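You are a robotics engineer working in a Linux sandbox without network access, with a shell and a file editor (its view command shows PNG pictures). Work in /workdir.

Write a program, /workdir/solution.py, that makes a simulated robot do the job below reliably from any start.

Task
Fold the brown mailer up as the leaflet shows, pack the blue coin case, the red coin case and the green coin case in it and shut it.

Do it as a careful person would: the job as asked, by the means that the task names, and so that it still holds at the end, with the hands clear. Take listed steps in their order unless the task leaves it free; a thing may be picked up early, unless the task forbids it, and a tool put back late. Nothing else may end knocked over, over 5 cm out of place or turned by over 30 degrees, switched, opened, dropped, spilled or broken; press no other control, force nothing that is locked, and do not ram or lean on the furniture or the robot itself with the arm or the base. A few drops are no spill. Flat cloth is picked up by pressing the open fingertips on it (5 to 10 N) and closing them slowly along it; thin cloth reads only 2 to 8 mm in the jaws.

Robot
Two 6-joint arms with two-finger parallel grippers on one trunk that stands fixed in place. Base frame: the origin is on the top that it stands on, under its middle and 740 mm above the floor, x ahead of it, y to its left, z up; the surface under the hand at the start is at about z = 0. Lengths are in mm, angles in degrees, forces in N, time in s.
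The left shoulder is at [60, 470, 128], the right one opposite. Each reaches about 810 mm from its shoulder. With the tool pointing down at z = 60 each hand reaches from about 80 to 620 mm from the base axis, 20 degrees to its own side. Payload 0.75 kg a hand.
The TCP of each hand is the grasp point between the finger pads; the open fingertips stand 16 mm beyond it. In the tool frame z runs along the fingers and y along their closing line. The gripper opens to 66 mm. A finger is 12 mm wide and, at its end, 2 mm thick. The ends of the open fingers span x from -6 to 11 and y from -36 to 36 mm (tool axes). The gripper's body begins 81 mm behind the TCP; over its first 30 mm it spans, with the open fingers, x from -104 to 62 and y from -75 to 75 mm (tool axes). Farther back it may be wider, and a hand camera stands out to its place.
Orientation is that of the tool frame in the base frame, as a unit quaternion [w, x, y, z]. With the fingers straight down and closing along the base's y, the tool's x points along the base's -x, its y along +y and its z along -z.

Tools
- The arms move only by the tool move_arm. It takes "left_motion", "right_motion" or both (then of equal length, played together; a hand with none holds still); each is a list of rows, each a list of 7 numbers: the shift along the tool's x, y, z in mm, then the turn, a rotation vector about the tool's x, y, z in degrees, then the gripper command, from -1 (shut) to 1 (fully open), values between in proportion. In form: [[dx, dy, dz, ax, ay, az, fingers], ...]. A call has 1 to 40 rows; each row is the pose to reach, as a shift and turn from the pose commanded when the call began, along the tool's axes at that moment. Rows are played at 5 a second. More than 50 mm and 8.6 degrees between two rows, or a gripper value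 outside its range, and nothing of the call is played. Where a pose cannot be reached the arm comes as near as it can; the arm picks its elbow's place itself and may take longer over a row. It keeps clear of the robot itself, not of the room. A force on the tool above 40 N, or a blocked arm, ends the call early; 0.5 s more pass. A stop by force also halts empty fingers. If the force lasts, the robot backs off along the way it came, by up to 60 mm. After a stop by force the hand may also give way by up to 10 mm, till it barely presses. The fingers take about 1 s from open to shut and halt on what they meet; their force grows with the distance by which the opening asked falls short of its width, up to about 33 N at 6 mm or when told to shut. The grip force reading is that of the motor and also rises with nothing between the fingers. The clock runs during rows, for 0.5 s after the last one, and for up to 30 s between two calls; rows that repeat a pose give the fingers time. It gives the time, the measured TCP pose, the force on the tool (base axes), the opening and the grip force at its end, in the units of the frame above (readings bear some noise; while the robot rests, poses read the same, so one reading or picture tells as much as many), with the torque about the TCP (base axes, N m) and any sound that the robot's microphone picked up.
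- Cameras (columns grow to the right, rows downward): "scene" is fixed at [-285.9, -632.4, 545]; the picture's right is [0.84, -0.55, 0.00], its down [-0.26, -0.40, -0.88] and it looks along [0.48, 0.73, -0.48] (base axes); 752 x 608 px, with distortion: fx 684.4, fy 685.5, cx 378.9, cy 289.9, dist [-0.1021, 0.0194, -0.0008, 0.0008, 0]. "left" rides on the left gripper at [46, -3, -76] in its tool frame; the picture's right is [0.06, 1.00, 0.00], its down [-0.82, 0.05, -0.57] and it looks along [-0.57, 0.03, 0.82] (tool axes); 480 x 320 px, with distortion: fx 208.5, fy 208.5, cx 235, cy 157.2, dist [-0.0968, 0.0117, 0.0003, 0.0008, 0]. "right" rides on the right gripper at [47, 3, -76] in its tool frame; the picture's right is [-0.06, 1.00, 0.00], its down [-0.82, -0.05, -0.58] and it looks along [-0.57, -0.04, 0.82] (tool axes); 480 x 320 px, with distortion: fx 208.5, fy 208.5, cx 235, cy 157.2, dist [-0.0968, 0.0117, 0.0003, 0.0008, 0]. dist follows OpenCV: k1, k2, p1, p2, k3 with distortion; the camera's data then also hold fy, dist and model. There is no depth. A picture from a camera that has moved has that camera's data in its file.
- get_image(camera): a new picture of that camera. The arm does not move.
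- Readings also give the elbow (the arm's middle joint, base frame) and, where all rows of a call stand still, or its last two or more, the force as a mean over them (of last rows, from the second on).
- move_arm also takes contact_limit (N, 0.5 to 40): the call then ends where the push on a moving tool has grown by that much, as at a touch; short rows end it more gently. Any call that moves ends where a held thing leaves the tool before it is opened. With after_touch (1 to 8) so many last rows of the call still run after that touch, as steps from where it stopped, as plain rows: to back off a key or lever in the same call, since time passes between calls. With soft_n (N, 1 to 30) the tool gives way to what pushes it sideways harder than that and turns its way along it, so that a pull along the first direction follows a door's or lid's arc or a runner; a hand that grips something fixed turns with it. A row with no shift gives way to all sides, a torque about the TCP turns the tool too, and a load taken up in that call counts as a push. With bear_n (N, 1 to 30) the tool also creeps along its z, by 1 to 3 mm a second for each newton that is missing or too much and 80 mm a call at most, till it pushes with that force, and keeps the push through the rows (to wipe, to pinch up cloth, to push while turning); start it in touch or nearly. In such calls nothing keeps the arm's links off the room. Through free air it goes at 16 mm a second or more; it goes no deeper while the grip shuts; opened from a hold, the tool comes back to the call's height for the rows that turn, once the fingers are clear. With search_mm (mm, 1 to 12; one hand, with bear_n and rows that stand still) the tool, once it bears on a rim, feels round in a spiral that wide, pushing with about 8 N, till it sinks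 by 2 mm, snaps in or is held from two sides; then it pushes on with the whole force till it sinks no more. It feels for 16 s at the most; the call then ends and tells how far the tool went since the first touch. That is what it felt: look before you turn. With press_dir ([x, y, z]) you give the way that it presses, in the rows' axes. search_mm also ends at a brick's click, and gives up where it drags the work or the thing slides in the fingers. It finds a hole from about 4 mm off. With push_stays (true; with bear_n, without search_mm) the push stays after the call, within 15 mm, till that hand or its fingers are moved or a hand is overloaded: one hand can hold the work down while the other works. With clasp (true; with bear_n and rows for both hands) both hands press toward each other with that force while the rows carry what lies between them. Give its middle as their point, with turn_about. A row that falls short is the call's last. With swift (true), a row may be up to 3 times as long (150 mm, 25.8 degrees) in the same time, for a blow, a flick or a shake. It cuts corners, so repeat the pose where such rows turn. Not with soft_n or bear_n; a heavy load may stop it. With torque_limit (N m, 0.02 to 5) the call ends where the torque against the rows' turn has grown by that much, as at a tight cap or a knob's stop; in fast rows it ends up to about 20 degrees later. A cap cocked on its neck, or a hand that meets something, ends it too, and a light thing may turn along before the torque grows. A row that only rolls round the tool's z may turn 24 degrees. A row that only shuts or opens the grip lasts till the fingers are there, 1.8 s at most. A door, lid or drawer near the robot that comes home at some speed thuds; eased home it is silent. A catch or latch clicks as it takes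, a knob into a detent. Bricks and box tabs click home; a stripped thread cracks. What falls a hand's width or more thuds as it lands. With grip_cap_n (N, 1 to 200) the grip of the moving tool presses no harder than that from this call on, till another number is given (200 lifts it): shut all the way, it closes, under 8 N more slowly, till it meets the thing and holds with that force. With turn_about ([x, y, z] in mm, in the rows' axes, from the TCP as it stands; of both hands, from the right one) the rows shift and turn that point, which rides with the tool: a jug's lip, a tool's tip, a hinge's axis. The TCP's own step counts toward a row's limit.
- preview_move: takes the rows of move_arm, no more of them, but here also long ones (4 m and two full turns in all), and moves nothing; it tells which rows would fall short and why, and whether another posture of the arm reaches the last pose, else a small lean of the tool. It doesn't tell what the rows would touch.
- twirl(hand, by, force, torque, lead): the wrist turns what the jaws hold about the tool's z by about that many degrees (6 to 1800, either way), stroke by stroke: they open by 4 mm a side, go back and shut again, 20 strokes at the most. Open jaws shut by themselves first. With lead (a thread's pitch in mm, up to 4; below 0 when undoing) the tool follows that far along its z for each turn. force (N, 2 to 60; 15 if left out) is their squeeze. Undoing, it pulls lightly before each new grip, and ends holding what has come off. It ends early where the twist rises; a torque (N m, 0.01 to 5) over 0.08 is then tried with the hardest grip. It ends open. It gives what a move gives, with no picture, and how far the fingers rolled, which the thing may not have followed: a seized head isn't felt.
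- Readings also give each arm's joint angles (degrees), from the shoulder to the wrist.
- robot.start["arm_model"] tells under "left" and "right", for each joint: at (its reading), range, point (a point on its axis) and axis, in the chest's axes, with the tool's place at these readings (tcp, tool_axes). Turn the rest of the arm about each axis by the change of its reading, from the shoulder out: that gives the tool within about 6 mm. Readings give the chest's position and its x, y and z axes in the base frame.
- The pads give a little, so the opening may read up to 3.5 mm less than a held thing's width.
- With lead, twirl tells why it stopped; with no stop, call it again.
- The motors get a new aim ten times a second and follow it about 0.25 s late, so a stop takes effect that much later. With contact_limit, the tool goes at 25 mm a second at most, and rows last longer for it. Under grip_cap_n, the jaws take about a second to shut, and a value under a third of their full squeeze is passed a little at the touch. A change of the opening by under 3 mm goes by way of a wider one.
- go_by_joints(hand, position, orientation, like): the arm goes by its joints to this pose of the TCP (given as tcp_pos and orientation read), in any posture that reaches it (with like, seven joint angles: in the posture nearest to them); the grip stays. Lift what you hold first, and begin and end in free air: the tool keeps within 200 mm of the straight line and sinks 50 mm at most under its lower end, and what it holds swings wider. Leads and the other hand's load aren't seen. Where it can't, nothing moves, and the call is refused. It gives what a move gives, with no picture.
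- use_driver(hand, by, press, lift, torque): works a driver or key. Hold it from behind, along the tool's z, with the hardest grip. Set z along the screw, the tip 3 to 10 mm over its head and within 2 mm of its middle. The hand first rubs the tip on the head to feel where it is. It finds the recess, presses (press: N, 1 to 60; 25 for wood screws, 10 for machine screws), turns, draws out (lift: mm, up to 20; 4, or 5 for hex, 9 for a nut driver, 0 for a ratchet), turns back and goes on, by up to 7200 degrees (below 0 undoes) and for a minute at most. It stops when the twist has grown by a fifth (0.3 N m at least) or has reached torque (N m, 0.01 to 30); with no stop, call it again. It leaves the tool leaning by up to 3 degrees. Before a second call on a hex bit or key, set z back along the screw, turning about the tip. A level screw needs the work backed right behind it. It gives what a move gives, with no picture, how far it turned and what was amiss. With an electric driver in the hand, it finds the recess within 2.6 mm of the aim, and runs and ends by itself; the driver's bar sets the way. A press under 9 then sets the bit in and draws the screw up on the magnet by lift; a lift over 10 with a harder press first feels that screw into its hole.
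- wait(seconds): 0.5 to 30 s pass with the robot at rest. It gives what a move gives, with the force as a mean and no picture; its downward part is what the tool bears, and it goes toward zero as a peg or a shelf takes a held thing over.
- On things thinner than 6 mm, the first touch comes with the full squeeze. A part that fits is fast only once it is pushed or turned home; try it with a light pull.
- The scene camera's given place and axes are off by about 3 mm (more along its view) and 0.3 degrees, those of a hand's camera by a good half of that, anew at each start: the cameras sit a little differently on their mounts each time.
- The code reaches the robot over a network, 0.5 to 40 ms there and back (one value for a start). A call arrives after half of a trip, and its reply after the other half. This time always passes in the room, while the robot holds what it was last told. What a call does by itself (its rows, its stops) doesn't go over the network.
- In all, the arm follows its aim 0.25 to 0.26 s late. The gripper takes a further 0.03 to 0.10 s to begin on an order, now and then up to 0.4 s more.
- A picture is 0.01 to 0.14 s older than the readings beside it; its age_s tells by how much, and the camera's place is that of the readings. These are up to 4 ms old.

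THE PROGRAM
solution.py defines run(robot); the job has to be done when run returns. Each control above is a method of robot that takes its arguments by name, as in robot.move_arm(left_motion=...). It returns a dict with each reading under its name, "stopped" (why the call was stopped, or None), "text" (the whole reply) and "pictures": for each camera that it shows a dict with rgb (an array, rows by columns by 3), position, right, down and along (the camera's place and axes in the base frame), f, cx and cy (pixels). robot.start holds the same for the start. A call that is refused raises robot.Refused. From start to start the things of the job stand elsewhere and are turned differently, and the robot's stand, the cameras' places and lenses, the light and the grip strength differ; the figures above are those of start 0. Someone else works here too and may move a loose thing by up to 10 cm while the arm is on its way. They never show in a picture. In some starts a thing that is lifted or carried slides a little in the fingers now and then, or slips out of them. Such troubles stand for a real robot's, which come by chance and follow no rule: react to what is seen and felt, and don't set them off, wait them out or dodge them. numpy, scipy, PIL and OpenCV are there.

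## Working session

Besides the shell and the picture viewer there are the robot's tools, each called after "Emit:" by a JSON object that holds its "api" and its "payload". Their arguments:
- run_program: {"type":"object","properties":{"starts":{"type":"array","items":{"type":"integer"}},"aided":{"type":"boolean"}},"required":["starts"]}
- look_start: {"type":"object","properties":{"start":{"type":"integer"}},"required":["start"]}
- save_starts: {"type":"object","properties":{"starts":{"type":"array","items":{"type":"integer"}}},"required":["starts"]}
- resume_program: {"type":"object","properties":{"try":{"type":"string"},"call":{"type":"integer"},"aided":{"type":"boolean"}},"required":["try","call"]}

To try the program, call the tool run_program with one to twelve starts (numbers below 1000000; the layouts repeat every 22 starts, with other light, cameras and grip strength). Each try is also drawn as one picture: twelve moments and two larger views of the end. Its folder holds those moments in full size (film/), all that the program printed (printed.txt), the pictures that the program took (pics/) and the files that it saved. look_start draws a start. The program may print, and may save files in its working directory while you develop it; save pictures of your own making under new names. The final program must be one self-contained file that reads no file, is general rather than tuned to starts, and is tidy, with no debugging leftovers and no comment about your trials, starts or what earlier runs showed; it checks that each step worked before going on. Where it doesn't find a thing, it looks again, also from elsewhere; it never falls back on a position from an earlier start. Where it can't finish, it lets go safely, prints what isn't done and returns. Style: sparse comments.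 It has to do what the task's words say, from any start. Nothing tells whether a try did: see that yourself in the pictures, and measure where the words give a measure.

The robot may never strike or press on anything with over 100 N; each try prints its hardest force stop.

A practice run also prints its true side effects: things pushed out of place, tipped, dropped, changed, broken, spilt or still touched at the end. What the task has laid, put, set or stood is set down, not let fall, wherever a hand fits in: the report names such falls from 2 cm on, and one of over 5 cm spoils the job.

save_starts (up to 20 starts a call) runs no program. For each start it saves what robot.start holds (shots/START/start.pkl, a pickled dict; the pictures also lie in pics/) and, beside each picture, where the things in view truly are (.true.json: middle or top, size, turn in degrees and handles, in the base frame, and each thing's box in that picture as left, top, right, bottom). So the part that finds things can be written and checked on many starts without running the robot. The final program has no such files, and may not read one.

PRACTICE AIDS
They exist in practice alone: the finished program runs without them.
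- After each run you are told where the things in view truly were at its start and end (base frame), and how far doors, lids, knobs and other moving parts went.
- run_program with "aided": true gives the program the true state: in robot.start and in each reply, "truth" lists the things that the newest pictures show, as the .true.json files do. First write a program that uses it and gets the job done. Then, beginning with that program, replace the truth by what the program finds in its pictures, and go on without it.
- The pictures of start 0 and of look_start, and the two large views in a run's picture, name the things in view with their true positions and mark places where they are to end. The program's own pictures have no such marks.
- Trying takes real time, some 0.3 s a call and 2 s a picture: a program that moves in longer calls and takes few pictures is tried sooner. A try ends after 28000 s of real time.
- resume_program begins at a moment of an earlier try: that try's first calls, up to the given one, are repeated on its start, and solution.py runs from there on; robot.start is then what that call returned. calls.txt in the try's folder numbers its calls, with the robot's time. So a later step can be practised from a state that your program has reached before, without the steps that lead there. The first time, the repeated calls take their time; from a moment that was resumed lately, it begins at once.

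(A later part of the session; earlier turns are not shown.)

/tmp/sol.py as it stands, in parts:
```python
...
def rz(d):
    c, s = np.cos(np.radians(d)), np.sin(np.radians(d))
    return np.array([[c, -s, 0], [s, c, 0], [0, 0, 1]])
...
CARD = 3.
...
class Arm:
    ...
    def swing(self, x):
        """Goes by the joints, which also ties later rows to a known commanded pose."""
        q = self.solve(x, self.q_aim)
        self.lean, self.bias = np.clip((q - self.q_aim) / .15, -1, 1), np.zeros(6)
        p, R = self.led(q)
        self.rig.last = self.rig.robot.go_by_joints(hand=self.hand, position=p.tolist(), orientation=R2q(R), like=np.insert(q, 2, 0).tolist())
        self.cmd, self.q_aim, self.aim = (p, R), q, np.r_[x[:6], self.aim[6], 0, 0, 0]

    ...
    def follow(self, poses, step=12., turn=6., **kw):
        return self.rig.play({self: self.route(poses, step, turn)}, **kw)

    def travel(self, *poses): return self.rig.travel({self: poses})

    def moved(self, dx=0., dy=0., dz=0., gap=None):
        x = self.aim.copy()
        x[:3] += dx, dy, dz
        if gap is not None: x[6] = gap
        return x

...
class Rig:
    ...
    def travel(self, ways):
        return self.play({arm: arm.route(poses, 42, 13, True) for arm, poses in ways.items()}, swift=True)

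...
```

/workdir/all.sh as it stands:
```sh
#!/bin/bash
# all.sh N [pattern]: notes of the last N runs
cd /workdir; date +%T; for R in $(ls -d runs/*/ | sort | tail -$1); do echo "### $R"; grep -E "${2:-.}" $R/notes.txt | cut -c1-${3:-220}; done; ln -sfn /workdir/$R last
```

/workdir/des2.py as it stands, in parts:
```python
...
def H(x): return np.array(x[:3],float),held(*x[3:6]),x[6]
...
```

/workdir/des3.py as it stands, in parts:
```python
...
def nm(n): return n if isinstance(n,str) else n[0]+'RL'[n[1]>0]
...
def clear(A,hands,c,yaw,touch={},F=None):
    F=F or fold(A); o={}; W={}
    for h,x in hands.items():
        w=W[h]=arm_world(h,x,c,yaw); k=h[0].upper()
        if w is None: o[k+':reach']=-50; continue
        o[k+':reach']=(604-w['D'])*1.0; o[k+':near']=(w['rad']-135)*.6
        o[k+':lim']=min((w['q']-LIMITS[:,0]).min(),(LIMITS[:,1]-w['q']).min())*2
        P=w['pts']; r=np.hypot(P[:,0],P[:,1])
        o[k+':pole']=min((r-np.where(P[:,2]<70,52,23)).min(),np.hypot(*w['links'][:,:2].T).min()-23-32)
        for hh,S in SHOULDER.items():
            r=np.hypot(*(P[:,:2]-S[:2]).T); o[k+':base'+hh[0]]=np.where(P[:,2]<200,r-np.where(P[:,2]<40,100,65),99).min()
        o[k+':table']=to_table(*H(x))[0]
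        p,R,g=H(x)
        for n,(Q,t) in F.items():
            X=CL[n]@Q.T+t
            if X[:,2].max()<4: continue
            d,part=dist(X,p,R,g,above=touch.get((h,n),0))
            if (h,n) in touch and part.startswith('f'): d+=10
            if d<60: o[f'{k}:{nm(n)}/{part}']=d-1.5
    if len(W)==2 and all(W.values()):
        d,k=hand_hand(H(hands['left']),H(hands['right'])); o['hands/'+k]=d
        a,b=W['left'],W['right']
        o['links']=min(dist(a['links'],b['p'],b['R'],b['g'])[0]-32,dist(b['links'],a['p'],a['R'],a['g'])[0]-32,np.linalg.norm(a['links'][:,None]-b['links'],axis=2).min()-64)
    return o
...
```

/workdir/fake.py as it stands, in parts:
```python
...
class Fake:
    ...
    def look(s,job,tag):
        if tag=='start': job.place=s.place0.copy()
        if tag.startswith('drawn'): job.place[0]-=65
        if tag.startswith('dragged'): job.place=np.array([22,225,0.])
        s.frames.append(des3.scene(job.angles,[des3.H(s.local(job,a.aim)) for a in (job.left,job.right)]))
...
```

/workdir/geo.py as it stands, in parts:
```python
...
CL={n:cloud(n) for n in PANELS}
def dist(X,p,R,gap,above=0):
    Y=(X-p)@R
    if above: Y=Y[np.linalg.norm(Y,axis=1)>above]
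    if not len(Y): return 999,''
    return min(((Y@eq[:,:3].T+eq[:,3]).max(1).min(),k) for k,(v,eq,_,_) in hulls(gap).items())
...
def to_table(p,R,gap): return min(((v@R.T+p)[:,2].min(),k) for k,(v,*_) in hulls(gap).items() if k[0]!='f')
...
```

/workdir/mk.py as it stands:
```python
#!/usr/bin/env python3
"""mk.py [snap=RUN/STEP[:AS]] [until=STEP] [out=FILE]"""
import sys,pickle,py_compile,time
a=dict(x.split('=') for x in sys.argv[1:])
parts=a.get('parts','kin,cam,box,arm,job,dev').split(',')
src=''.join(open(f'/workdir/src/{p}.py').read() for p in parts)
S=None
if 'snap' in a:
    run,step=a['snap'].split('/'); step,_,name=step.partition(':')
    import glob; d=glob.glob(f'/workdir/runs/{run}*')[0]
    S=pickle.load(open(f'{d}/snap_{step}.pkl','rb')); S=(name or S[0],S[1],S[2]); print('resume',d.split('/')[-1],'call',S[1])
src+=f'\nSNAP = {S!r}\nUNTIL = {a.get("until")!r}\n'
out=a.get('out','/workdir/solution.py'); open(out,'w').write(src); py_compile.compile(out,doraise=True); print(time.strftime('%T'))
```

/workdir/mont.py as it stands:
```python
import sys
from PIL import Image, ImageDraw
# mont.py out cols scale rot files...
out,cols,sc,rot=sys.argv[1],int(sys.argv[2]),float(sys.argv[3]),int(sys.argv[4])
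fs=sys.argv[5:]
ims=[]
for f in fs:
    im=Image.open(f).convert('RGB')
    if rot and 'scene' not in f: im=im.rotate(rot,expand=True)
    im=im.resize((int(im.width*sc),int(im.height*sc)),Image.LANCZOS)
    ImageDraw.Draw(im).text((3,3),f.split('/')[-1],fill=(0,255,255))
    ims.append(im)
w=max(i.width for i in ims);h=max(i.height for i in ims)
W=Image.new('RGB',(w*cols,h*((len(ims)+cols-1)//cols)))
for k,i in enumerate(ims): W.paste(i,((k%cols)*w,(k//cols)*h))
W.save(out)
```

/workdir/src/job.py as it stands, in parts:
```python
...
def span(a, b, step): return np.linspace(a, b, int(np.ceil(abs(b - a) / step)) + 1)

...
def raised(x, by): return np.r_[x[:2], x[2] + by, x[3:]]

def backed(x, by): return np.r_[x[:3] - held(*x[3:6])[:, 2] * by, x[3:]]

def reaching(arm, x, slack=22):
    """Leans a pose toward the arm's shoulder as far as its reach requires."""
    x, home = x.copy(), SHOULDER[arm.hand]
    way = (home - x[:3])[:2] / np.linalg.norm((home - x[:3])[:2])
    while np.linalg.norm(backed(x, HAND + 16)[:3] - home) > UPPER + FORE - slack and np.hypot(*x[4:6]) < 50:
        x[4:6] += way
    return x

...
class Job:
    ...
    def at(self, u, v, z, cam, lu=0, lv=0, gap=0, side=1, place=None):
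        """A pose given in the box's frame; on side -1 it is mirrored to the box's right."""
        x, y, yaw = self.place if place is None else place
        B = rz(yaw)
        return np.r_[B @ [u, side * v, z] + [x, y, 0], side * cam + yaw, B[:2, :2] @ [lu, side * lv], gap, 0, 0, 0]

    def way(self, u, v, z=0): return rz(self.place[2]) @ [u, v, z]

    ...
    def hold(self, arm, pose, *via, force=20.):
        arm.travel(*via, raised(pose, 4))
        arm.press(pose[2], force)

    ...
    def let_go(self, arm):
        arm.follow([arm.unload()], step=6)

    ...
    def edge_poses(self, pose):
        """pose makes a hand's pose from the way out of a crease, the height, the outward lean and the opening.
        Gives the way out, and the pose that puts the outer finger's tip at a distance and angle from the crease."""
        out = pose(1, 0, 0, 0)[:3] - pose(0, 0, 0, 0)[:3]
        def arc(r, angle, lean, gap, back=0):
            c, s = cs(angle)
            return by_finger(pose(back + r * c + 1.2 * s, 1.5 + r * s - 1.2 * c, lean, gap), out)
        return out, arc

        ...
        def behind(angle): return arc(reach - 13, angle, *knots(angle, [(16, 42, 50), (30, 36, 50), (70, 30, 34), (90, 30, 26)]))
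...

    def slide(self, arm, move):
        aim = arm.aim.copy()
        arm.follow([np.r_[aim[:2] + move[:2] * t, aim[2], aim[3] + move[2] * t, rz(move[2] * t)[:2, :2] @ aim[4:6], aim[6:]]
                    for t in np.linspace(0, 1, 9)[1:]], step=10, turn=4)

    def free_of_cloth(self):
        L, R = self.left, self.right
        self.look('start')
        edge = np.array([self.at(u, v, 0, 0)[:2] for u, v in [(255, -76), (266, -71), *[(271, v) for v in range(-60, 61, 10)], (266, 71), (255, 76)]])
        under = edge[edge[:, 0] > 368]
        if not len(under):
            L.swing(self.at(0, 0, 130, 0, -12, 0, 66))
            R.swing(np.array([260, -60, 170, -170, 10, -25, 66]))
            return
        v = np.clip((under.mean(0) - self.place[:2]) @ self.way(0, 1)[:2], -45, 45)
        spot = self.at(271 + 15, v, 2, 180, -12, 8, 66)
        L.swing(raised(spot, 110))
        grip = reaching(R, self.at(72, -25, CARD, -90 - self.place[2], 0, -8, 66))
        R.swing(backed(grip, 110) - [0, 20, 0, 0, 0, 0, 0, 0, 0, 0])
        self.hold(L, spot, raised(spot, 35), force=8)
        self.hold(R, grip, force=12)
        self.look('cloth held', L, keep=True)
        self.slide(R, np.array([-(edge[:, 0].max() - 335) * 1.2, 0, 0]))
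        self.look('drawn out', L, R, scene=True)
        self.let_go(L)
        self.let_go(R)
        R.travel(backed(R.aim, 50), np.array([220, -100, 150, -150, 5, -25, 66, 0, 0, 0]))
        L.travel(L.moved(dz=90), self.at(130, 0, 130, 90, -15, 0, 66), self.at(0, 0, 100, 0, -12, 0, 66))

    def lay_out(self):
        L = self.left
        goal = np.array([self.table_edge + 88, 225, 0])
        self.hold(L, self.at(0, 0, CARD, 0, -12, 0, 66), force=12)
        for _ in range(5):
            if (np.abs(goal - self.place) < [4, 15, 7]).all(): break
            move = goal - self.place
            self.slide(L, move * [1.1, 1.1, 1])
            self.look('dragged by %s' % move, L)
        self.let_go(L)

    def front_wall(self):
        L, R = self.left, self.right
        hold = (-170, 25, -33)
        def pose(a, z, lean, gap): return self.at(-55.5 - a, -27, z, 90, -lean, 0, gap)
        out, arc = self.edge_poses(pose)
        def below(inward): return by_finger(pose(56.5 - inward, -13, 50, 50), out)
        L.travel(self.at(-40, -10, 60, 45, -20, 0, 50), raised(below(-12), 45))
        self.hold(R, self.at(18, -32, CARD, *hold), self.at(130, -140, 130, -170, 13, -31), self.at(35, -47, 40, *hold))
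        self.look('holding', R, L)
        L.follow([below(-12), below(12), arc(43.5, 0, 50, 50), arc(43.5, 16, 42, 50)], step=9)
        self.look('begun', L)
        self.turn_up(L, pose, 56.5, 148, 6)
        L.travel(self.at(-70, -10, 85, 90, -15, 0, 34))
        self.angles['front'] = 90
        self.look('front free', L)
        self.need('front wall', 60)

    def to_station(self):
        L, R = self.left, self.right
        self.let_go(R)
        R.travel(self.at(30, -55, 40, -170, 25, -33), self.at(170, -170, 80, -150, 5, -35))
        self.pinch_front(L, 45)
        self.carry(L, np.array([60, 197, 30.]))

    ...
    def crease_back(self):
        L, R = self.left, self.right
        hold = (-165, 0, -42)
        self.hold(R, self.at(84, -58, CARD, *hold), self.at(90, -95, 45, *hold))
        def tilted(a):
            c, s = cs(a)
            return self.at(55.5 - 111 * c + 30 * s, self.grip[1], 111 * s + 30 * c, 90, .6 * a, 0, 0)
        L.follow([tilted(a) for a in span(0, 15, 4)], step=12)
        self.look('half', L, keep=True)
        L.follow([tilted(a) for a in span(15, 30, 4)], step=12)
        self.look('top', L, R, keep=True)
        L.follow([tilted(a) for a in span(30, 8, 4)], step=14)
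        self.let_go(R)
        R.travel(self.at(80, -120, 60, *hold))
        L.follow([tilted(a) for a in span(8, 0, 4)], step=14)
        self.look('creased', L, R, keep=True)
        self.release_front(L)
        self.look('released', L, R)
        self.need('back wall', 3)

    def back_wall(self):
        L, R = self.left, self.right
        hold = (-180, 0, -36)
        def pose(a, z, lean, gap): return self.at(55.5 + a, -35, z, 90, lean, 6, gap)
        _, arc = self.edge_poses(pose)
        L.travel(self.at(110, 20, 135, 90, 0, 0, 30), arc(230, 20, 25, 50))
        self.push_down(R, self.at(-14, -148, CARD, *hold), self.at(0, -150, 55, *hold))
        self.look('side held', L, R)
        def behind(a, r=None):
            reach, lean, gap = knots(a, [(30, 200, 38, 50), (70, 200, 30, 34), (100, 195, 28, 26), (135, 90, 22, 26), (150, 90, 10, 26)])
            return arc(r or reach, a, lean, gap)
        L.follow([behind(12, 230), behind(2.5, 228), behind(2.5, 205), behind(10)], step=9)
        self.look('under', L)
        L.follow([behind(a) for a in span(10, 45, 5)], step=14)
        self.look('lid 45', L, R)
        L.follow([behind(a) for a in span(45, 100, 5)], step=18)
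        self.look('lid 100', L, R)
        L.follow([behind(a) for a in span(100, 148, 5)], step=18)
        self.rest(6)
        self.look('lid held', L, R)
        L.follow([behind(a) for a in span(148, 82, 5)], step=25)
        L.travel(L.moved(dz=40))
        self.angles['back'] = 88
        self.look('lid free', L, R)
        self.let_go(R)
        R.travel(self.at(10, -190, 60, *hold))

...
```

Emit:
{"api": "run_program", "payload": {"starts": [6,17], "aided": true}}

```text
start 6: the program ran to its end; ended at 31 s after 40 calls; force stops 0; side effects: sale mailer is still touched; picture: runs/035_start6/film.png
truly, at the start (base frame, mm): brown mailer middle [57.0, 178.0, 2.0], turned -75.0 degrees; blue coin case middle [63.0, -183.0, 12.0], turned -89.0 degrees; brown mailer inside top [61.0, 179.0, 3.0], turned -75.0 degrees; red coin case middle [148.0, -186.0, 12.0], turned -97.0 degrees; green coin case middle [233.0, -189.0, 12.0], turned -86.0 degrees; red cloth middle [432.0, 130.0, 10.0], its own corners [[387.0, 323.0, 1.0], [374.0, -62.0, 1.0], [503.0, -63.0, 1.0], [478.0, 325.0, 2.0]], 41% lying open; brown mailer right lid wing middle [246.0, 122.0, 2.0], turned to 0.0 degrees (shut 90.0, open 0.0); brown mailer tuck flap middle [295.0, 243.0, 2.0], turned to -0.0 degrees (shut 90.0, open 0.0); brown mailer right back ear middle [167.0, 90.0, 2.0], turned to 0.0 degrees (shut 90.0, open 0.0); brown mailer lid middle [219.0, 222.0, 2.0], turned to -0.0 degrees (shut 90.0, open 0.0); brown tray middle [460.0, -230.0, 15.0], turned -90.0 degrees; grey goods tray middle [148.0, -186.0, 6.0], turned -92.0 degrees; brown mailer back wall middle [139.0, 200.0, 2.0], turned to -0.0 degrees (shut 90.0, open 0.0); leaflet middle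 [622.0, 152.0, 133.0], turned -94.0 degrees; brown mailer right wall top middle [98.0, 29.0, 2.0], turned to 0.0 degrees (shut 90.0, open 0.0); brown mailer right outer wall middle [89.0, 60.0, 2.0], turned to -0.0 degrees (shut 90.0, open 0.0)
truly, at the end (base frame, mm): brown mailer middle [56.0, 188.0, 2.0], turned -75.0 degrees; blue coin case middle [63.0, -183.0, 12.0], turned -89.0 degrees; brown mailer inside top [60.0, 189.0, 3.0], turned -75.0 degrees; red coin case middle [148.0, -186.0, 12.0], turned -97.0 degrees; green coin case middle [233.0, -189.0, 12.0], turned -86.0 degrees; brown mailer back wall middle [138.0, 210.0, 2.0], turned to 0.0 degrees (shut 90.0, open 0.0); brown mailer left back ear middle [106.0, 320.0, 2.0], turned to 0.0 degrees (shut 90.0, open 0.0); brown mailer left outer wall middle [24.0, 306.0, 2.0], turned to 0.1 degrees (shut 90.0, open 0.0); brown mailer lid middle [218.0, 232.0, 2.0], turned to 0.0 degrees (shut 90.0, open 0.0); brown mailer left wall top middle [16.0, 337.0, 2.0], turned to 0.1 degrees (shut 90.0, open 0.0); brown mailer front wall middle [-25.0, 165.0, 2.0], turned to 0.1 degrees (shut 90.0, open 0.0); brown mailer left lid wing middle [191.0, 332.0, 2.0], turned to 0.2 degrees (shut 90.0, open 0.0); brown mailer left front ear middle [-54.0, 276.0, 2.0], turned to 0.3 degrees (shut 90.0, open 0.0); brown mailer right back ear middle [167.0, 99.0, 2.0], turned to 0.0 degrees (shut 90.0, open 0.0); brown mailer left inner wall middle [7.0, 368.0, 2.0], turned to 0.0 degrees (shut 90.0, open 0.0); brown mailer right outer wall middle [89.0, 69.0, 2.0], turned to 0.0 degrees (shut 90.0, open 0.0)
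truly, parts that move: brown mailer right lid wing turns from 90 (shut) to 0 (open) degrees: 0 at the start, 0 to 0 on the way, 0 at the end; brown mailer tuck flap turns from 90 (shut) to 0 (open) degrees: -0 at the start, -0 to -0 on the way, -0 at the end; brown mailer right back ear turns from 90 (shut) to 0 (open) degrees: 0 at the start, 0 to 0 on the way, 0 at the end; brown mailer lid turns from 90 (shut) to 0 (open) degrees: -0 at the start, -0.1 to -0 on the way, 0 at the end; brown mailer back wall turns from 90 (shut) to 0 (open) degrees: -0 at the start, -0 to 0.1 on the way, 0 at the end; brown mailer right wall top turns from 90 (shut) to 0 (open) degrees: 0 at the start, 0 to 0 on the way, -0 at the end; brown mailer right outer wall turns from 90 (shut) to 0 (open) degrees: -0 at the start, -0 to 0.3 on the way, 0 at the end; brown mailer front wall turns from 90 (shut) to 0 (open) degrees: 0 at the start, 0 to 0.1 on the way, 0.1 at the end

start 17: the program ran to its end; ended at 14 s after 22 calls; force stops 0; side effects: sale mailer back is still touched; coin cloth is still touched; picture: runs/035_start17/film.png
truly, at the start (base frame, mm): brown mailer middle [136.0, 144.0, 2.0], turned -104.0 degrees; blue coin case middle [247.0, -248.0, 12.0], turned 97.0 degrees; brown mailer inside top [140.0, 143.0, 3.0], turned -104.0 degrees; red coin case middle [162.0, -253.0, 12.0], turned 89.0 degrees; green coin case middle [78.0, -258.0, 12.0], turned 100.0 degrees; brown mailer right lid wing middle [276.0, 4.0, 2.0], turned to -0.0 degrees (shut 90.0, open 0.0); brown mailer right back ear middle [190.0, 13.0, 2.0], turned to -0.0 degrees (shut 90.0, open 0.0); brown mailer lid middle [299.0, 105.0, 2.0], turned to 0.4 degrees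 (shut 90.0, open 0.0); brown mailer tuck flap middle [376.0, 86.0, 3.0], turned to 0.1 degrees (shut 90.0, open 0.0); brown mailer back wall middle [219.0, 124.0, 2.0], turned to 0.2 degrees (shut 90.0, open 0.0); red cloth middle [432.0, 80.0, 10.0], its own corners [[387.0, 273.0, 1.0], [374.0, -112.0, 1.0], [503.0, -113.0, 1.0], [478.0, 275.0, 2.0]], 41% lying open; brown mailer right outer wall middle [108.0, 25.0, 2.0], turned to 0.0 degrees (shut 90.0, open 0.0); brown mailer right wall top middle [100.0, -7.0, 2.0], turned to -0.0 degrees (shut 90.0, open 0.0); brown mailer right inner wall middle [93.0, -37.0, 2.0], turned to -0.0 degrees (shut 90.0, open 0.0); brown mailer left lid wing middle [324.0, 205.0, 2.0], turned to -0.0 degrees (shut 90.0, open 0.0); brown mailer left back ear middle [244.0, 236.0, 2.0], turned to -0.0 degrees (shut 90.0, open 0.0)
truly, at the end (base frame, mm): brown mailer middle [14.0, 143.0, 2.0], turned -106.0 degrees; blue coin case middle [247.0, -248.0, 12.0], turned 97.0 degrees; red coin case middle [162.0, -253.0, 12.0], turned 89.0 degrees; green coin case middle [78.0, -258.0, 12.0], turned 100.0 degrees; red cloth middle [427.0, 79.0, 9.0], its own corners [[373.0, 266.0, 1.0], [378.0, -110.0, 1.0], [502.0, -113.0, 1.0], [475.0, 274.0, 2.0]], 45% lying open; brown mailer back wall middle [96.0, 119.0, 2.0], turned to 0.0 degrees (shut 90.0, open 0.0); brown mailer lid middle [175.0, 96.0, 2.0], turned to 0.0 degrees (shut 90.0, open 0.0); brown mailer right back ear middle [62.0, 10.0, 2.0], turned to 0.3 degrees (shut 90.0, open 0.0); brown mailer right lid wing middle [147.0, -3.0, 2.0], turned to 0.1 degrees (shut 90.0, open 0.0); brown mailer left back ear middle [126.0, 229.0, 2.0], turned to 0.7 degrees (shut 90.0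, open 0.0); brown mailer left lid wing middle [205.0, 195.0, 2.0], turned to 0.1 degrees (shut 90.0, open 0.0); brown mailer tuck flap middle [251.0, 74.0, 2.0], turned to 0.5 degrees (shut 90.0, open 0.0); brown mailer right outer wall middle [-20.0, 25.0, 2.0], turned to 0.2 degrees (shut 90.0, open 0.0); brown mailer right wall top middle [-29.0, -6.0, 2.0], turned to -0.0 degrees (shut 90.0, open 0.0); brown mailer left outer wall middle [49.0, 260.0, 2.0], turned to 0.0 degrees (shut 90.0, open 0.0); brown mailer front wall middle [-66.0, 166.0, 2.0], turned to 0.0 degrees (shut 90.0, open 0.0)
truly, parts that move: brown mailer right lid wing turns from 90 (shut) to 0 (open) degrees: -0 at the start, -0 to 0.1 on the way, 0.1 at the end; brown mailer right back ear turns from 90 (shut) to 0 (open) degrees: -0 at the start, -0 to 0.3 on the way, 0.3 at the end; brown mailer lid turns from 90 (shut) to 0 (open) degrees: 0.4 at the start, 0 to 1 on the way, 0 at the end; brown mailer tuck flap turns from 90 (shut) to 0 (open) degrees: 0.1 at the start, 0.1 to 0.5 on the way, 0.5 at the end; brown mailer back wall turns from 90 (shut) to 0 (open) degrees: 0.2 at the start, 0 to 0.3 on the way, 0 at the end; brown mailer right outer wall turns from 90 (shut) to 0 (open) degrees: 0 at the start, 0 to 0.2 on the way, 0.2 at the end; brown mailer right wall top turns from 90 (shut) to 0 (open) degrees: -0 at the start, -0 to -0 on the way, -0 at the end; brown mailer right inner wall turns from 90 (shut) to 0 (open) degrees: -0 at the start, -0 to -0 on the way, -0 at the end
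```

```bash
cd /workdir; ./all.sh 2 '^\[|>>|cloth|Stuck|Error|#' 170; python3 mont.py v/a.png 2 1.1 0 $(ls runs/035_start17/pics/*_left.png | tail -4)
```

```text
00:31:32
### runs/035_start17/
[1] start t=0.0 [136.0, 144.0, 2.0] -104.0 0 
       cloth [432.0, 80.0, 10.0] [[387.0, 273.0], [374.0, -112.0], [503.0, -113.0], [478.0, 275.0]] [[387.0, 273.0, 1.0], [360.0, -110.0, 4.0], [503.0, -113.0, 1.0], [478
[13] drawn t=11.0 [119.0, 139.0, 2.0] -104.0 0 
       cloth [430.0, 79.0, 9.0] [[379.0, 268.0], [374.0, -112.0], [503.0, -113.0], [476.0, 274.0]] [[379.0, 268.0, 1.0], [360.0, -110.0, 2.0], [503.0, -113.0, 1.0], [476.
   >> hand [-23.   -7.5] box [-17.  -5.   0.] F [ 8.3  9.2 13.2] miss [13.8 -6.7  0.4]
[16] drawn t=12.0 [85.0, 141.0, 2.0] -105.0 0 
       cloth [428.0, 79.0, 9.0] [[374.0, 266.0], [377.0, -111.0], [502.0, -113.0], [476.0, 274.0]] [[374.0, 266.0, 1.0], [362.0, -110.0, 1.0], [502.0, -113.0, 1.0], [476.
   >> hand [-37.5   1. ] box [-34.   2.  -1.] F [ 7.7  7.6 17. ] miss [14.3 -5.7  0.4]
[19] drawn t=13.1 [49.0, 142.0, 2.0] -105.0 0 
       cloth [427.0, 79.0, 9.0] [[373.0, 266.0], [378.0, -110.0], [502.0, -113.0], [475.0, 274.0]] [[373.0, 266.0, 1.0], [361.0, -109.0, 15.0], [502.0, -113.0, 1.0], [475
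   >> hand [-38.6   1.2] box [-36.   1.   0.] F [ 6.1 10.3 11.9] miss [13.7 -4.5  0.5]
[22] drawn t=14.1 [15.0, 143.0, 2.0] -106.0 0 
       cloth [427.0, 79.0, 9.0] [[373.0, 266.0], [378.0, -110.0], [502.0, -113.0], [475.0, 274.0]] [[373.0, 266.0, 1.0], [361.0, -109.0, 15.0], [502.0, -113.0, 1.0], [475
   >> hand [-37.4  -1.1] box [-34.   1.  -1.] F [ 6.6  8.7 13.5] miss [14.3 -5.6  0.8]
### runs/035_start6/
[1] start t=0.0 [57.0, 178.0, 2.0] -75.0 0 
       cloth [432.0, 130.0, 10.0] [[387.0, 323.0], [374.0, -62.0], [503.0, -63.0], [478.0, 325.0]] [[387.0, 323.0, 1.0], [360.0, -60.0, 4.0], [503.0, -63.0, 1.0], [478.0,
[10] F 4 step 4 t=10.1 [57.0, 200.0, 2.0] -75.0 0 
   >> hand [-0.4 38. ] box [ 0. 22.  0.]
[12] F 4 step 10 t=11.4 [57.0, 177.0, 2.0] -75.0 0 
   >> hand [ -0.1 -38.6] box [  0. -23.   0.]
[14] F 4 step 30 t=12.4 [58.0, 195.0, 2.0] -75.0 0 
   >> hand [ 0.6 38.8] box [ 1. 18.  0.]
[16] F 4 turn t=13.7 [59.0, 195.0, 2.0] -75.0 0 
   >> hand 14.925615751464733 box [0. 0. 0.]
[18] F 4 turn t=15.1 [56.0, 196.0, 2.0] -75.0 0 
   >> hand -14.453393613424765 box [-2.  1.  0.]
[21] F 12 step 4 t=18.3 [54.0, 166.0, 2.0] -75.0 0 
   >> hand [ -1.5 -39.1] box [ -2. -30.   0.]
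[23] F 12 step 10 t=19.6 [54.0, 190.0, 2.0] -75.0 0 
   >> hand [ 0.  36.5] box [ 0. 24.  0.]
[25] F 12 step 30 t=20.6 [54.0, 162.0, 2.0] -75.0 0 
   >> hand [  0.2 -36. ] box [  0. -28.   0.]
[27] F 12 turn t=21.9 [58.0, 160.0, 2.0] -75.0 0 
   >> hand 13.981113988525792 box [ 4. -2.  0.]
[29] F 12 turn t=23.3 [56.0, 161.0, 2.0] -75.0 0 
   >> hand -13.638399792992871 box [-2.  1.  0.]
[32] F 26 step 4 t=26.5 [54.0, 190.0, 2.0] -75.0 0 
   >> hand [-2.2 36.5] box [-2. 29.  0.]
[34] F 26 step 10 t=27.9 [56.0, 159.0, 1.0] -75.0 0 
   >> hand [  1.3 -32.6] box [  2. -31.   0.]
[36] F 26 step 30 t=28.8 [55.0, 186.0, 1.0] -75.0 0 
   >> hand [-0.6 34.1] box [-1. 27.  0.]
[38] F 26 turn t=30.1 [57.0, 186.0, 2.0] -75.0 0 
   >> hand 14.084296049729815 box [2. 0. 0.]
[40] F 26 turn t=31.5 [56.0, 188.0, 2.0] -75.0 0 
   >> hand -13.497876466619019 box [-1.  2.  0.]
```

View /workdir/v/a.png

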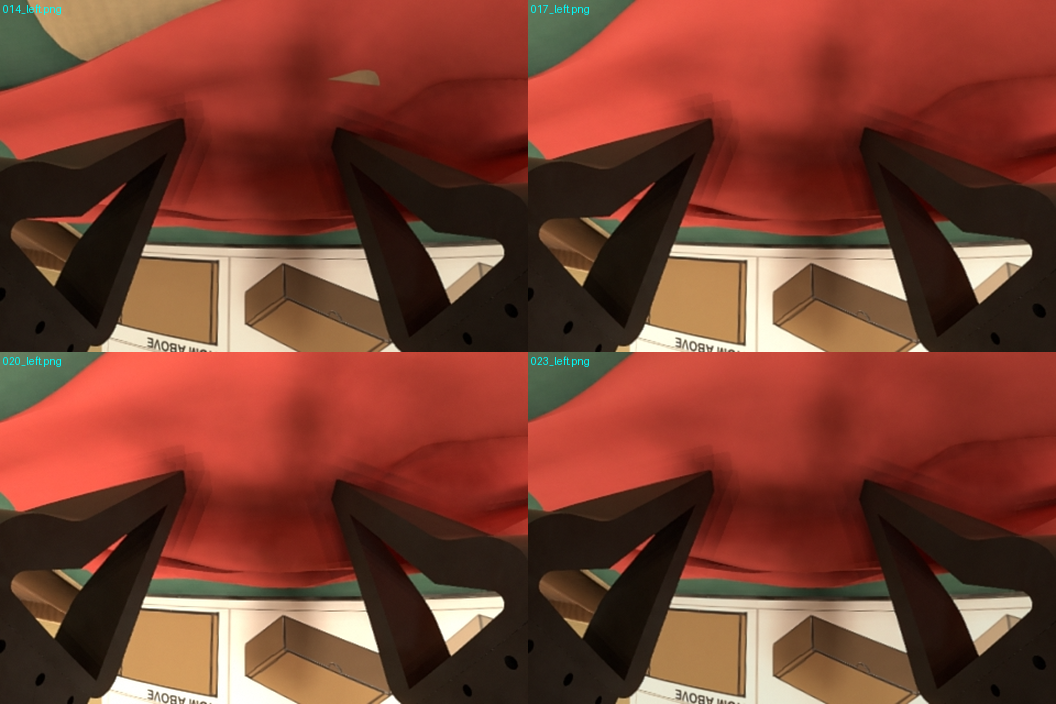

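```bash
cd /workdir; python3 - <<'E'
s=open('des3.py').read()
s=s.replace("        o[k+':table']=to_table(*H(x))[0]\n","""        o[k+':table']=to_table(*H(x))[0]
        T=np.array([[415,y,z] for y in (363,394,425,456) for z in (20,50,70,84)]); o[k+':tubes']=dist(T,w['p'],w['R'],w['g'])[0]-14
        T=np.array([[350,y,7] for y in (363,394,425)]); o[k+':caps']=dist(T,w['p'],w['R'],w['g'])[0]-18
""")
s=s.replace("    if len(W)==2 and","""    for n,(Q,t) in F.items():
        X=(CL[n]@Q.T+t)@rz(yaw).T+[*c,0]; X=X[X[:,2]>20]
        if len(X): o['card:'+nm(n)+'/base']=np.hypot(*(X[:,:2]-[60,470]).T).min()-105; o['card:'+nm(n)+'/pole']=np.hypot(*X[:,:2].T).min()-45
    if len(W)==2 and""")
open('des3.py','w').write(s)
s=open('src/job.py').read()
a=s.index("    def slide(self"); b=s.index("    def front_wall(self):")
new='''    def free_of_cloth(self):
        L, R = self.left, self.right
        self.look('start')
        edge = np.array([self.at(u, v, 0, 0)[:2] for u, v in [(255, -76), (266, -71), *[(271, v) for v in range(-60, 61, 10)], (266, 71), (255, 76)]])
        under = edge[edge[:, 0] > 368]
        if not len(under):
            L.swing(self.at(0, 0, 130, 0, -12, 0, 66))
            R.swing(np.array([260, -60, 170, -170, 10, -25, 66]))
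            return
        v = np.clip((under.mean(0) - self.place[:2]) @ self.way(0, 1)[:2], -45, 45)
        spot = self.at(271 + 15, v, 2, 180, -12, 0, 66)
        L.swing(raised(spot, 110))
        grip = reaching(R, self.at(110, -25, CARD, -110 - self.place[2], 5, -12, 0))
        R.swing(backed(grip, 110) - [0, 20, 0, 0, 0, 0, 0, 0, 0, 0])
        self.hold(L, spot, raised(spot, 35), force=8)
        self.hold(R, grip, force=26)
        self.look('cloth held', L, keep=True)
        for _ in range(4):
            if self.place[0] < self.table_edge + 95: break
            R.follow([R.moved(dx=self.table_edge + 75 - self.place[0])], step=19)
            self.look('drawn out', R, scene=True)
        L.follow([L.moved(dx=45)], step=12)
        self.let_go(L)
        self.let_go(R)
        R.travel(backed(R.aim, 50), np.array([240, -110, 150, -150, 5, -25, 66, 0, 0, 0]))
        L.travel(L.moved(dz=90), self.at(130, 0, 130, 90, -15, 0, 66), self.at(0, 0, 100, 0, -12, 0, 66))
        self.look('drawn out', L, scene=True)

    def lay_out(self):
        L = self.left
        def off():
            self.hook = 27 * np.sign(self.place[2] - 8)
            return np.array([self.table_edge - 26 - self.at(-112, self.hook, 0, 0)[0], 205 + max(self.place[2], 0) - self.place[1]])
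        if (np.abs(off()) < [6, 10]).all(): return
        self.hold(L, self.at(20, 0, CARD, 0, -12, 0, 0), force=24)
        for _ in range(5):
            move = off()
            if (np.abs(move) < [5, 10]).all(): break
            L.follow([L.moved(*(move * 1.1 + 3 * move / np.linalg.norm(move)))], step=16)
            self.look('dragged by %s' % move, L)
        self.let_go(L)

'''
s=s[:a]+new+s[b:]
s=s.replace("def pose(a, z, lean, gap): return self.at(-55.5 - a, -27, z","def pose(a, z, lean, gap): return self.at(-55.5 - a, self.hook, z")
s=s.replace("        hold = (-170, 25, -33)\n","        hold = (-170 - self.place[2], *(rz(-self.place[2])[:2, :2] @ [25, -33]))\n")
s=s.replace("self.hold(R, self.at(18, -32, CARD, *hold), self.at(130, -140, 130, -170, 13, -31), self.at(35, -47, 40, *hold))","spot = self.at(22, -32, CARD, *hold)\n        self.hold(R, spot, backed(spot, 150), backed(spot, 45))")
s=s.replace("R.travel(self.at(30, -55, 40, -170, 25, -33), self.at(170, -170, 80, -150, 5, -35))","R.travel(backed(R.aim, 50), np.array([215, 20, 90, -150, 10, -32, 0, 0, 0, 0]))")
s=s.replace("np.array([60, 197, 30.])","np.array([55, 194, 21.])")
s=s.replace("hold = (-165, 0, -42)","hold = (-160, 8, -41)")
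s=s.replace("def pose(a, z, lean, gap): return self.at(55.5 + a, -35, z, 90, lean, 6, gap)","def pose(a, z, lean, gap): return self.at(55.5 + a, np.interp(a, [-150, 100], [0, -35]), z, 90, lean, np.interp(a, [-100, 200], [18, -6]), gap)")
s=s.replace("[(30, 200, 38, 50), (70, 200, 30, 34), (100, 195, 28, 26), (135, 90, 22, 26), (150, 90, 10, 26)]","[(30, 200, 38, 50), (70, 200, 30, 34), (90, 200, 25, 26), (150, 203, -10, 26)]")
s=s.replace("behind(2.5, 228), behind(2.5, 205), behind(10)","behind(4, 228), behind(4, 203), behind(12)").replace("span(10, 45, 5)","span(12, 45, 5)")
s=s.replace("span(100, 148, 5)","span(100, 153, 5)").replace("span(148, 82, 5)","span(153, 82, 5)")
s=s.replace("hold = (-180, 0, -36)","hold = (-180, 8, -36)").replace("self.at(-14, -148, CARD, *hold), self.at(0, -150, 55, *hold)","self.at(-5, -150, CARD, *hold), self.at(10, -160, 55, *hold)")
s=s.replace("out = pose(1, 0, 0, 0)[:3] - pose(0, 0, 0, 0)[:3]","out = pose(201, 0, 0, 0)[:3] - pose(200, 0, 0, 0)[:3]")
open('src/job.py','w').write(s)
s=open('fake.py').read()
s=s.replace("        if tag.startswith('drawn'): job.place[0]-=65\n","        if tag.startswith('drawn'): job.place[0]=22\n")
s=s.replace("job.place=np.array([22,225,0.])","job.place[:2]+=[job.table_edge-26-job.at(-112,job.hook,0,0)[0],205+max(job.place[2],0)-job.place[1]]")
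open('fake.py','w').write(s)
E
for s in 5 17 14 8 2; do echo start $s; python3 fake.py start=$s lim=12; done 2>&1 | grep -v '^==' | grep -v '^$'
```

```text
start 5
  t=4 hold<free_of_cloth swift n=5 L:tubes=8@4
  t=6 hold<free_of_cloth  n=1 L:tubes=6@0
  t=6 hold<free_of_cloth  n=1 L:tubes=5@0
  t=7 hold<free_of_cloth  n=1 L:tubes=4@0
  t=8 hold<free_of_cloth  n=1 L:tubes=4@0
  t=15 free_of_cloth  n=4 L:tubes=4@0
  t=16 let_go<free_of_cloth  n=2 L:tubes=7@0
  t=40 front_wall  n=11 L:table=4@5
  t=76 release_front<crease_back swift n=4 L:front/f-1=10@0
  t=77 back_wall swift n=10 hands/big=-3@7
  t=104 let_go<back_wall  n=2 R:wingR/rail=8@0
start 17
  t=4 hold<free_of_cloth swift n=5 links=-18@2 hands/big=-6@3 hands/motor=-6@2
  t=6 hold<free_of_cloth  n=1 links=-16@0 hands/big=-5@0
  t=6 hold<free_of_cloth  n=1 links=-16@0 hands/big=-4@0
  t=7 hold<free_of_cloth  n=1 links=-16@0 hands/big=-4@0
  t=8 hold<free_of_cloth  n=1 links=-16@0 hands/big=-4@0
  t=8 hold<free_of_cloth swift n=7 links=-24@2 hands/big=-4@0 hands/motor=2@3 hands/cam=5@5
  t=10 hold<free_of_cloth  n=1 hands/cam=5@0
  t=11 hold<free_of_cloth  n=1 hands/cam=6@0
  t=12 hold<free_of_cloth  n=1 hands/cam=6@0
  t=12 hold<free_of_cloth  n=1 hands/cam=6@0
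  t=20 free_of_cloth swift n=19 L:pole=-4@13
  t=40 front_wall  n=11 L:table=4@5
  t=76 release_front<crease_back swift n=4 L:front/f-1=10@0
  t=78 back_wall swift n=10 hands/big=-3@7
  t=104 let_go<back_wall  n=2 R:wingR/rail=8@0
start 14
  t=19 front_wall  n=11 L:table=4@5
  t=34 let_go<to_station  n=2 R:reach=12@1
  t=55 release_front<crease_back swift n=4 L:front/f-1=10@0
  t=56 back_wall swift n=10 hands/big=-3@7
  t=82 let_go<back_wall  n=2 R:wingR/rail=8@0
start 8
  t=19 front_wall  n=11 L:table=4@5
  t=55 release_front<crease_back swift n=4 L:front/f-1=10@0
  t=57 back_wall swift n=10 hands/big=-3@7
  t=83 let_go<back_wall  n=2 R:wingR/rail=8@0
start 2
  t=4 hold<free_of_cloth swift n=5 L:caps=-5@4 L:tubes=11@3
  t=6 hold<free_of_cloth  n=1 L:caps=-6@0 L:tubes=11@0
  t=6 hold<free_of_cloth  n=1 L:caps=-7@0 L:tubes=11@0
  t=7 hold<free_of_cloth  n=1 L:caps=-7@0 L:tubes=9@0
  t=8 hold<free_of_cloth  n=1 L:caps=-7@0 L:tubes=10@0
  t=8 hold<free_of_cloth swift n=7 R:reach=-50@6 R:lim=2@5
ERROR
Traceback (most recent call last):
  File "<string>", line 636, in run
  File "<string>", line 453, in free_of_cloth
  File "<string>", line 397, in hold
  File "<string>", line 258, in travel
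  File "<string>", line 317, in travel
  File "/workdir/fake.py", line 56, in play2
    return play(self,rows,**kw)
  File "<string>", line 321, in play
  File "<string>", line 246, in commands
  File "<string>", line 215, in solve
Stuck: the right arm cannot reach [ 217.  273.   11. -110.    1.  -51.]
```

```bash
cd /workdir; python3 - <<'E'
s=open('src/job.py').read()
s=s.replace("spot = self.at(271 + 15, v, 2, 180, -12, 0, 66)","spot = self.at(271 + 15, v, 2, 180, -3, 3, 66)")
s=s.replace("grip = reaching(R, self.at(110, -25, CARD, -110 - self.place[2], 5, -12, 0))","grip = reaching(R, np.array([self.place[0] + 85, min(self.place[1] - 15, 210), CARD, -95, 0, -15, 0, 0, 0, 0]))")
s=s.replace("self.at(0, 0, 100, 0, -12, 0, 66))","self.at(20, 10, 100, 0, -8, 8, 66))")
s=s.replace("self.at(20, 0, CARD, 0, -12, 0, 0), force=24","self.at(20, 10, CARD, 0, -8, 8, 0), force=24")
s=s.replace("R.travel(self.at(80, -120, 60, *hold))","R.travel(self.at(40, -165, 60, *hold))")
open('src/job.py','w').write(s)
E
for s in 17 2 16 0; do echo start $s; python3 fake.py start=$s lim=10; done 2>&1 | grep -v '^==' | grep -v '^$' | grep -vE 'tubes|caps'; ./mk.py
```

```text
start 17
  t=4 hold<free_of_cloth swift n=5 links=6@2
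  t=6 hold<free_of_cloth  n=1 links=8@0
  t=6 hold<free_of_cloth  n=1 links=8@0
  t=7 hold<free_of_cloth  n=1 links=8@0
  t=8 hold<free_of_cloth  n=1 links=8@0
  t=8 hold<free_of_cloth swift n=7 links=-2@3
  t=40 front_wall  n=11 L:table=4@5
  t=104 let_go<back_wall  n=2 R:wingR/rail=8@0
start 2
  t=40 front_wall  n=11 L:table=4@5
  t=103 let_go<back_wall  n=2 R:wingR/rail=8@0
start 16
  t=40 front_wall  n=11 L:table=4@5
  t=104 let_go<back_wall  n=2 R:wingR/rail=8@0
start 0
  t=40 front_wall  n=11 L:table=4@5
  t=103 let_go<back_wall  n=2 R:wingR/rail=8@0
00:33:36
```

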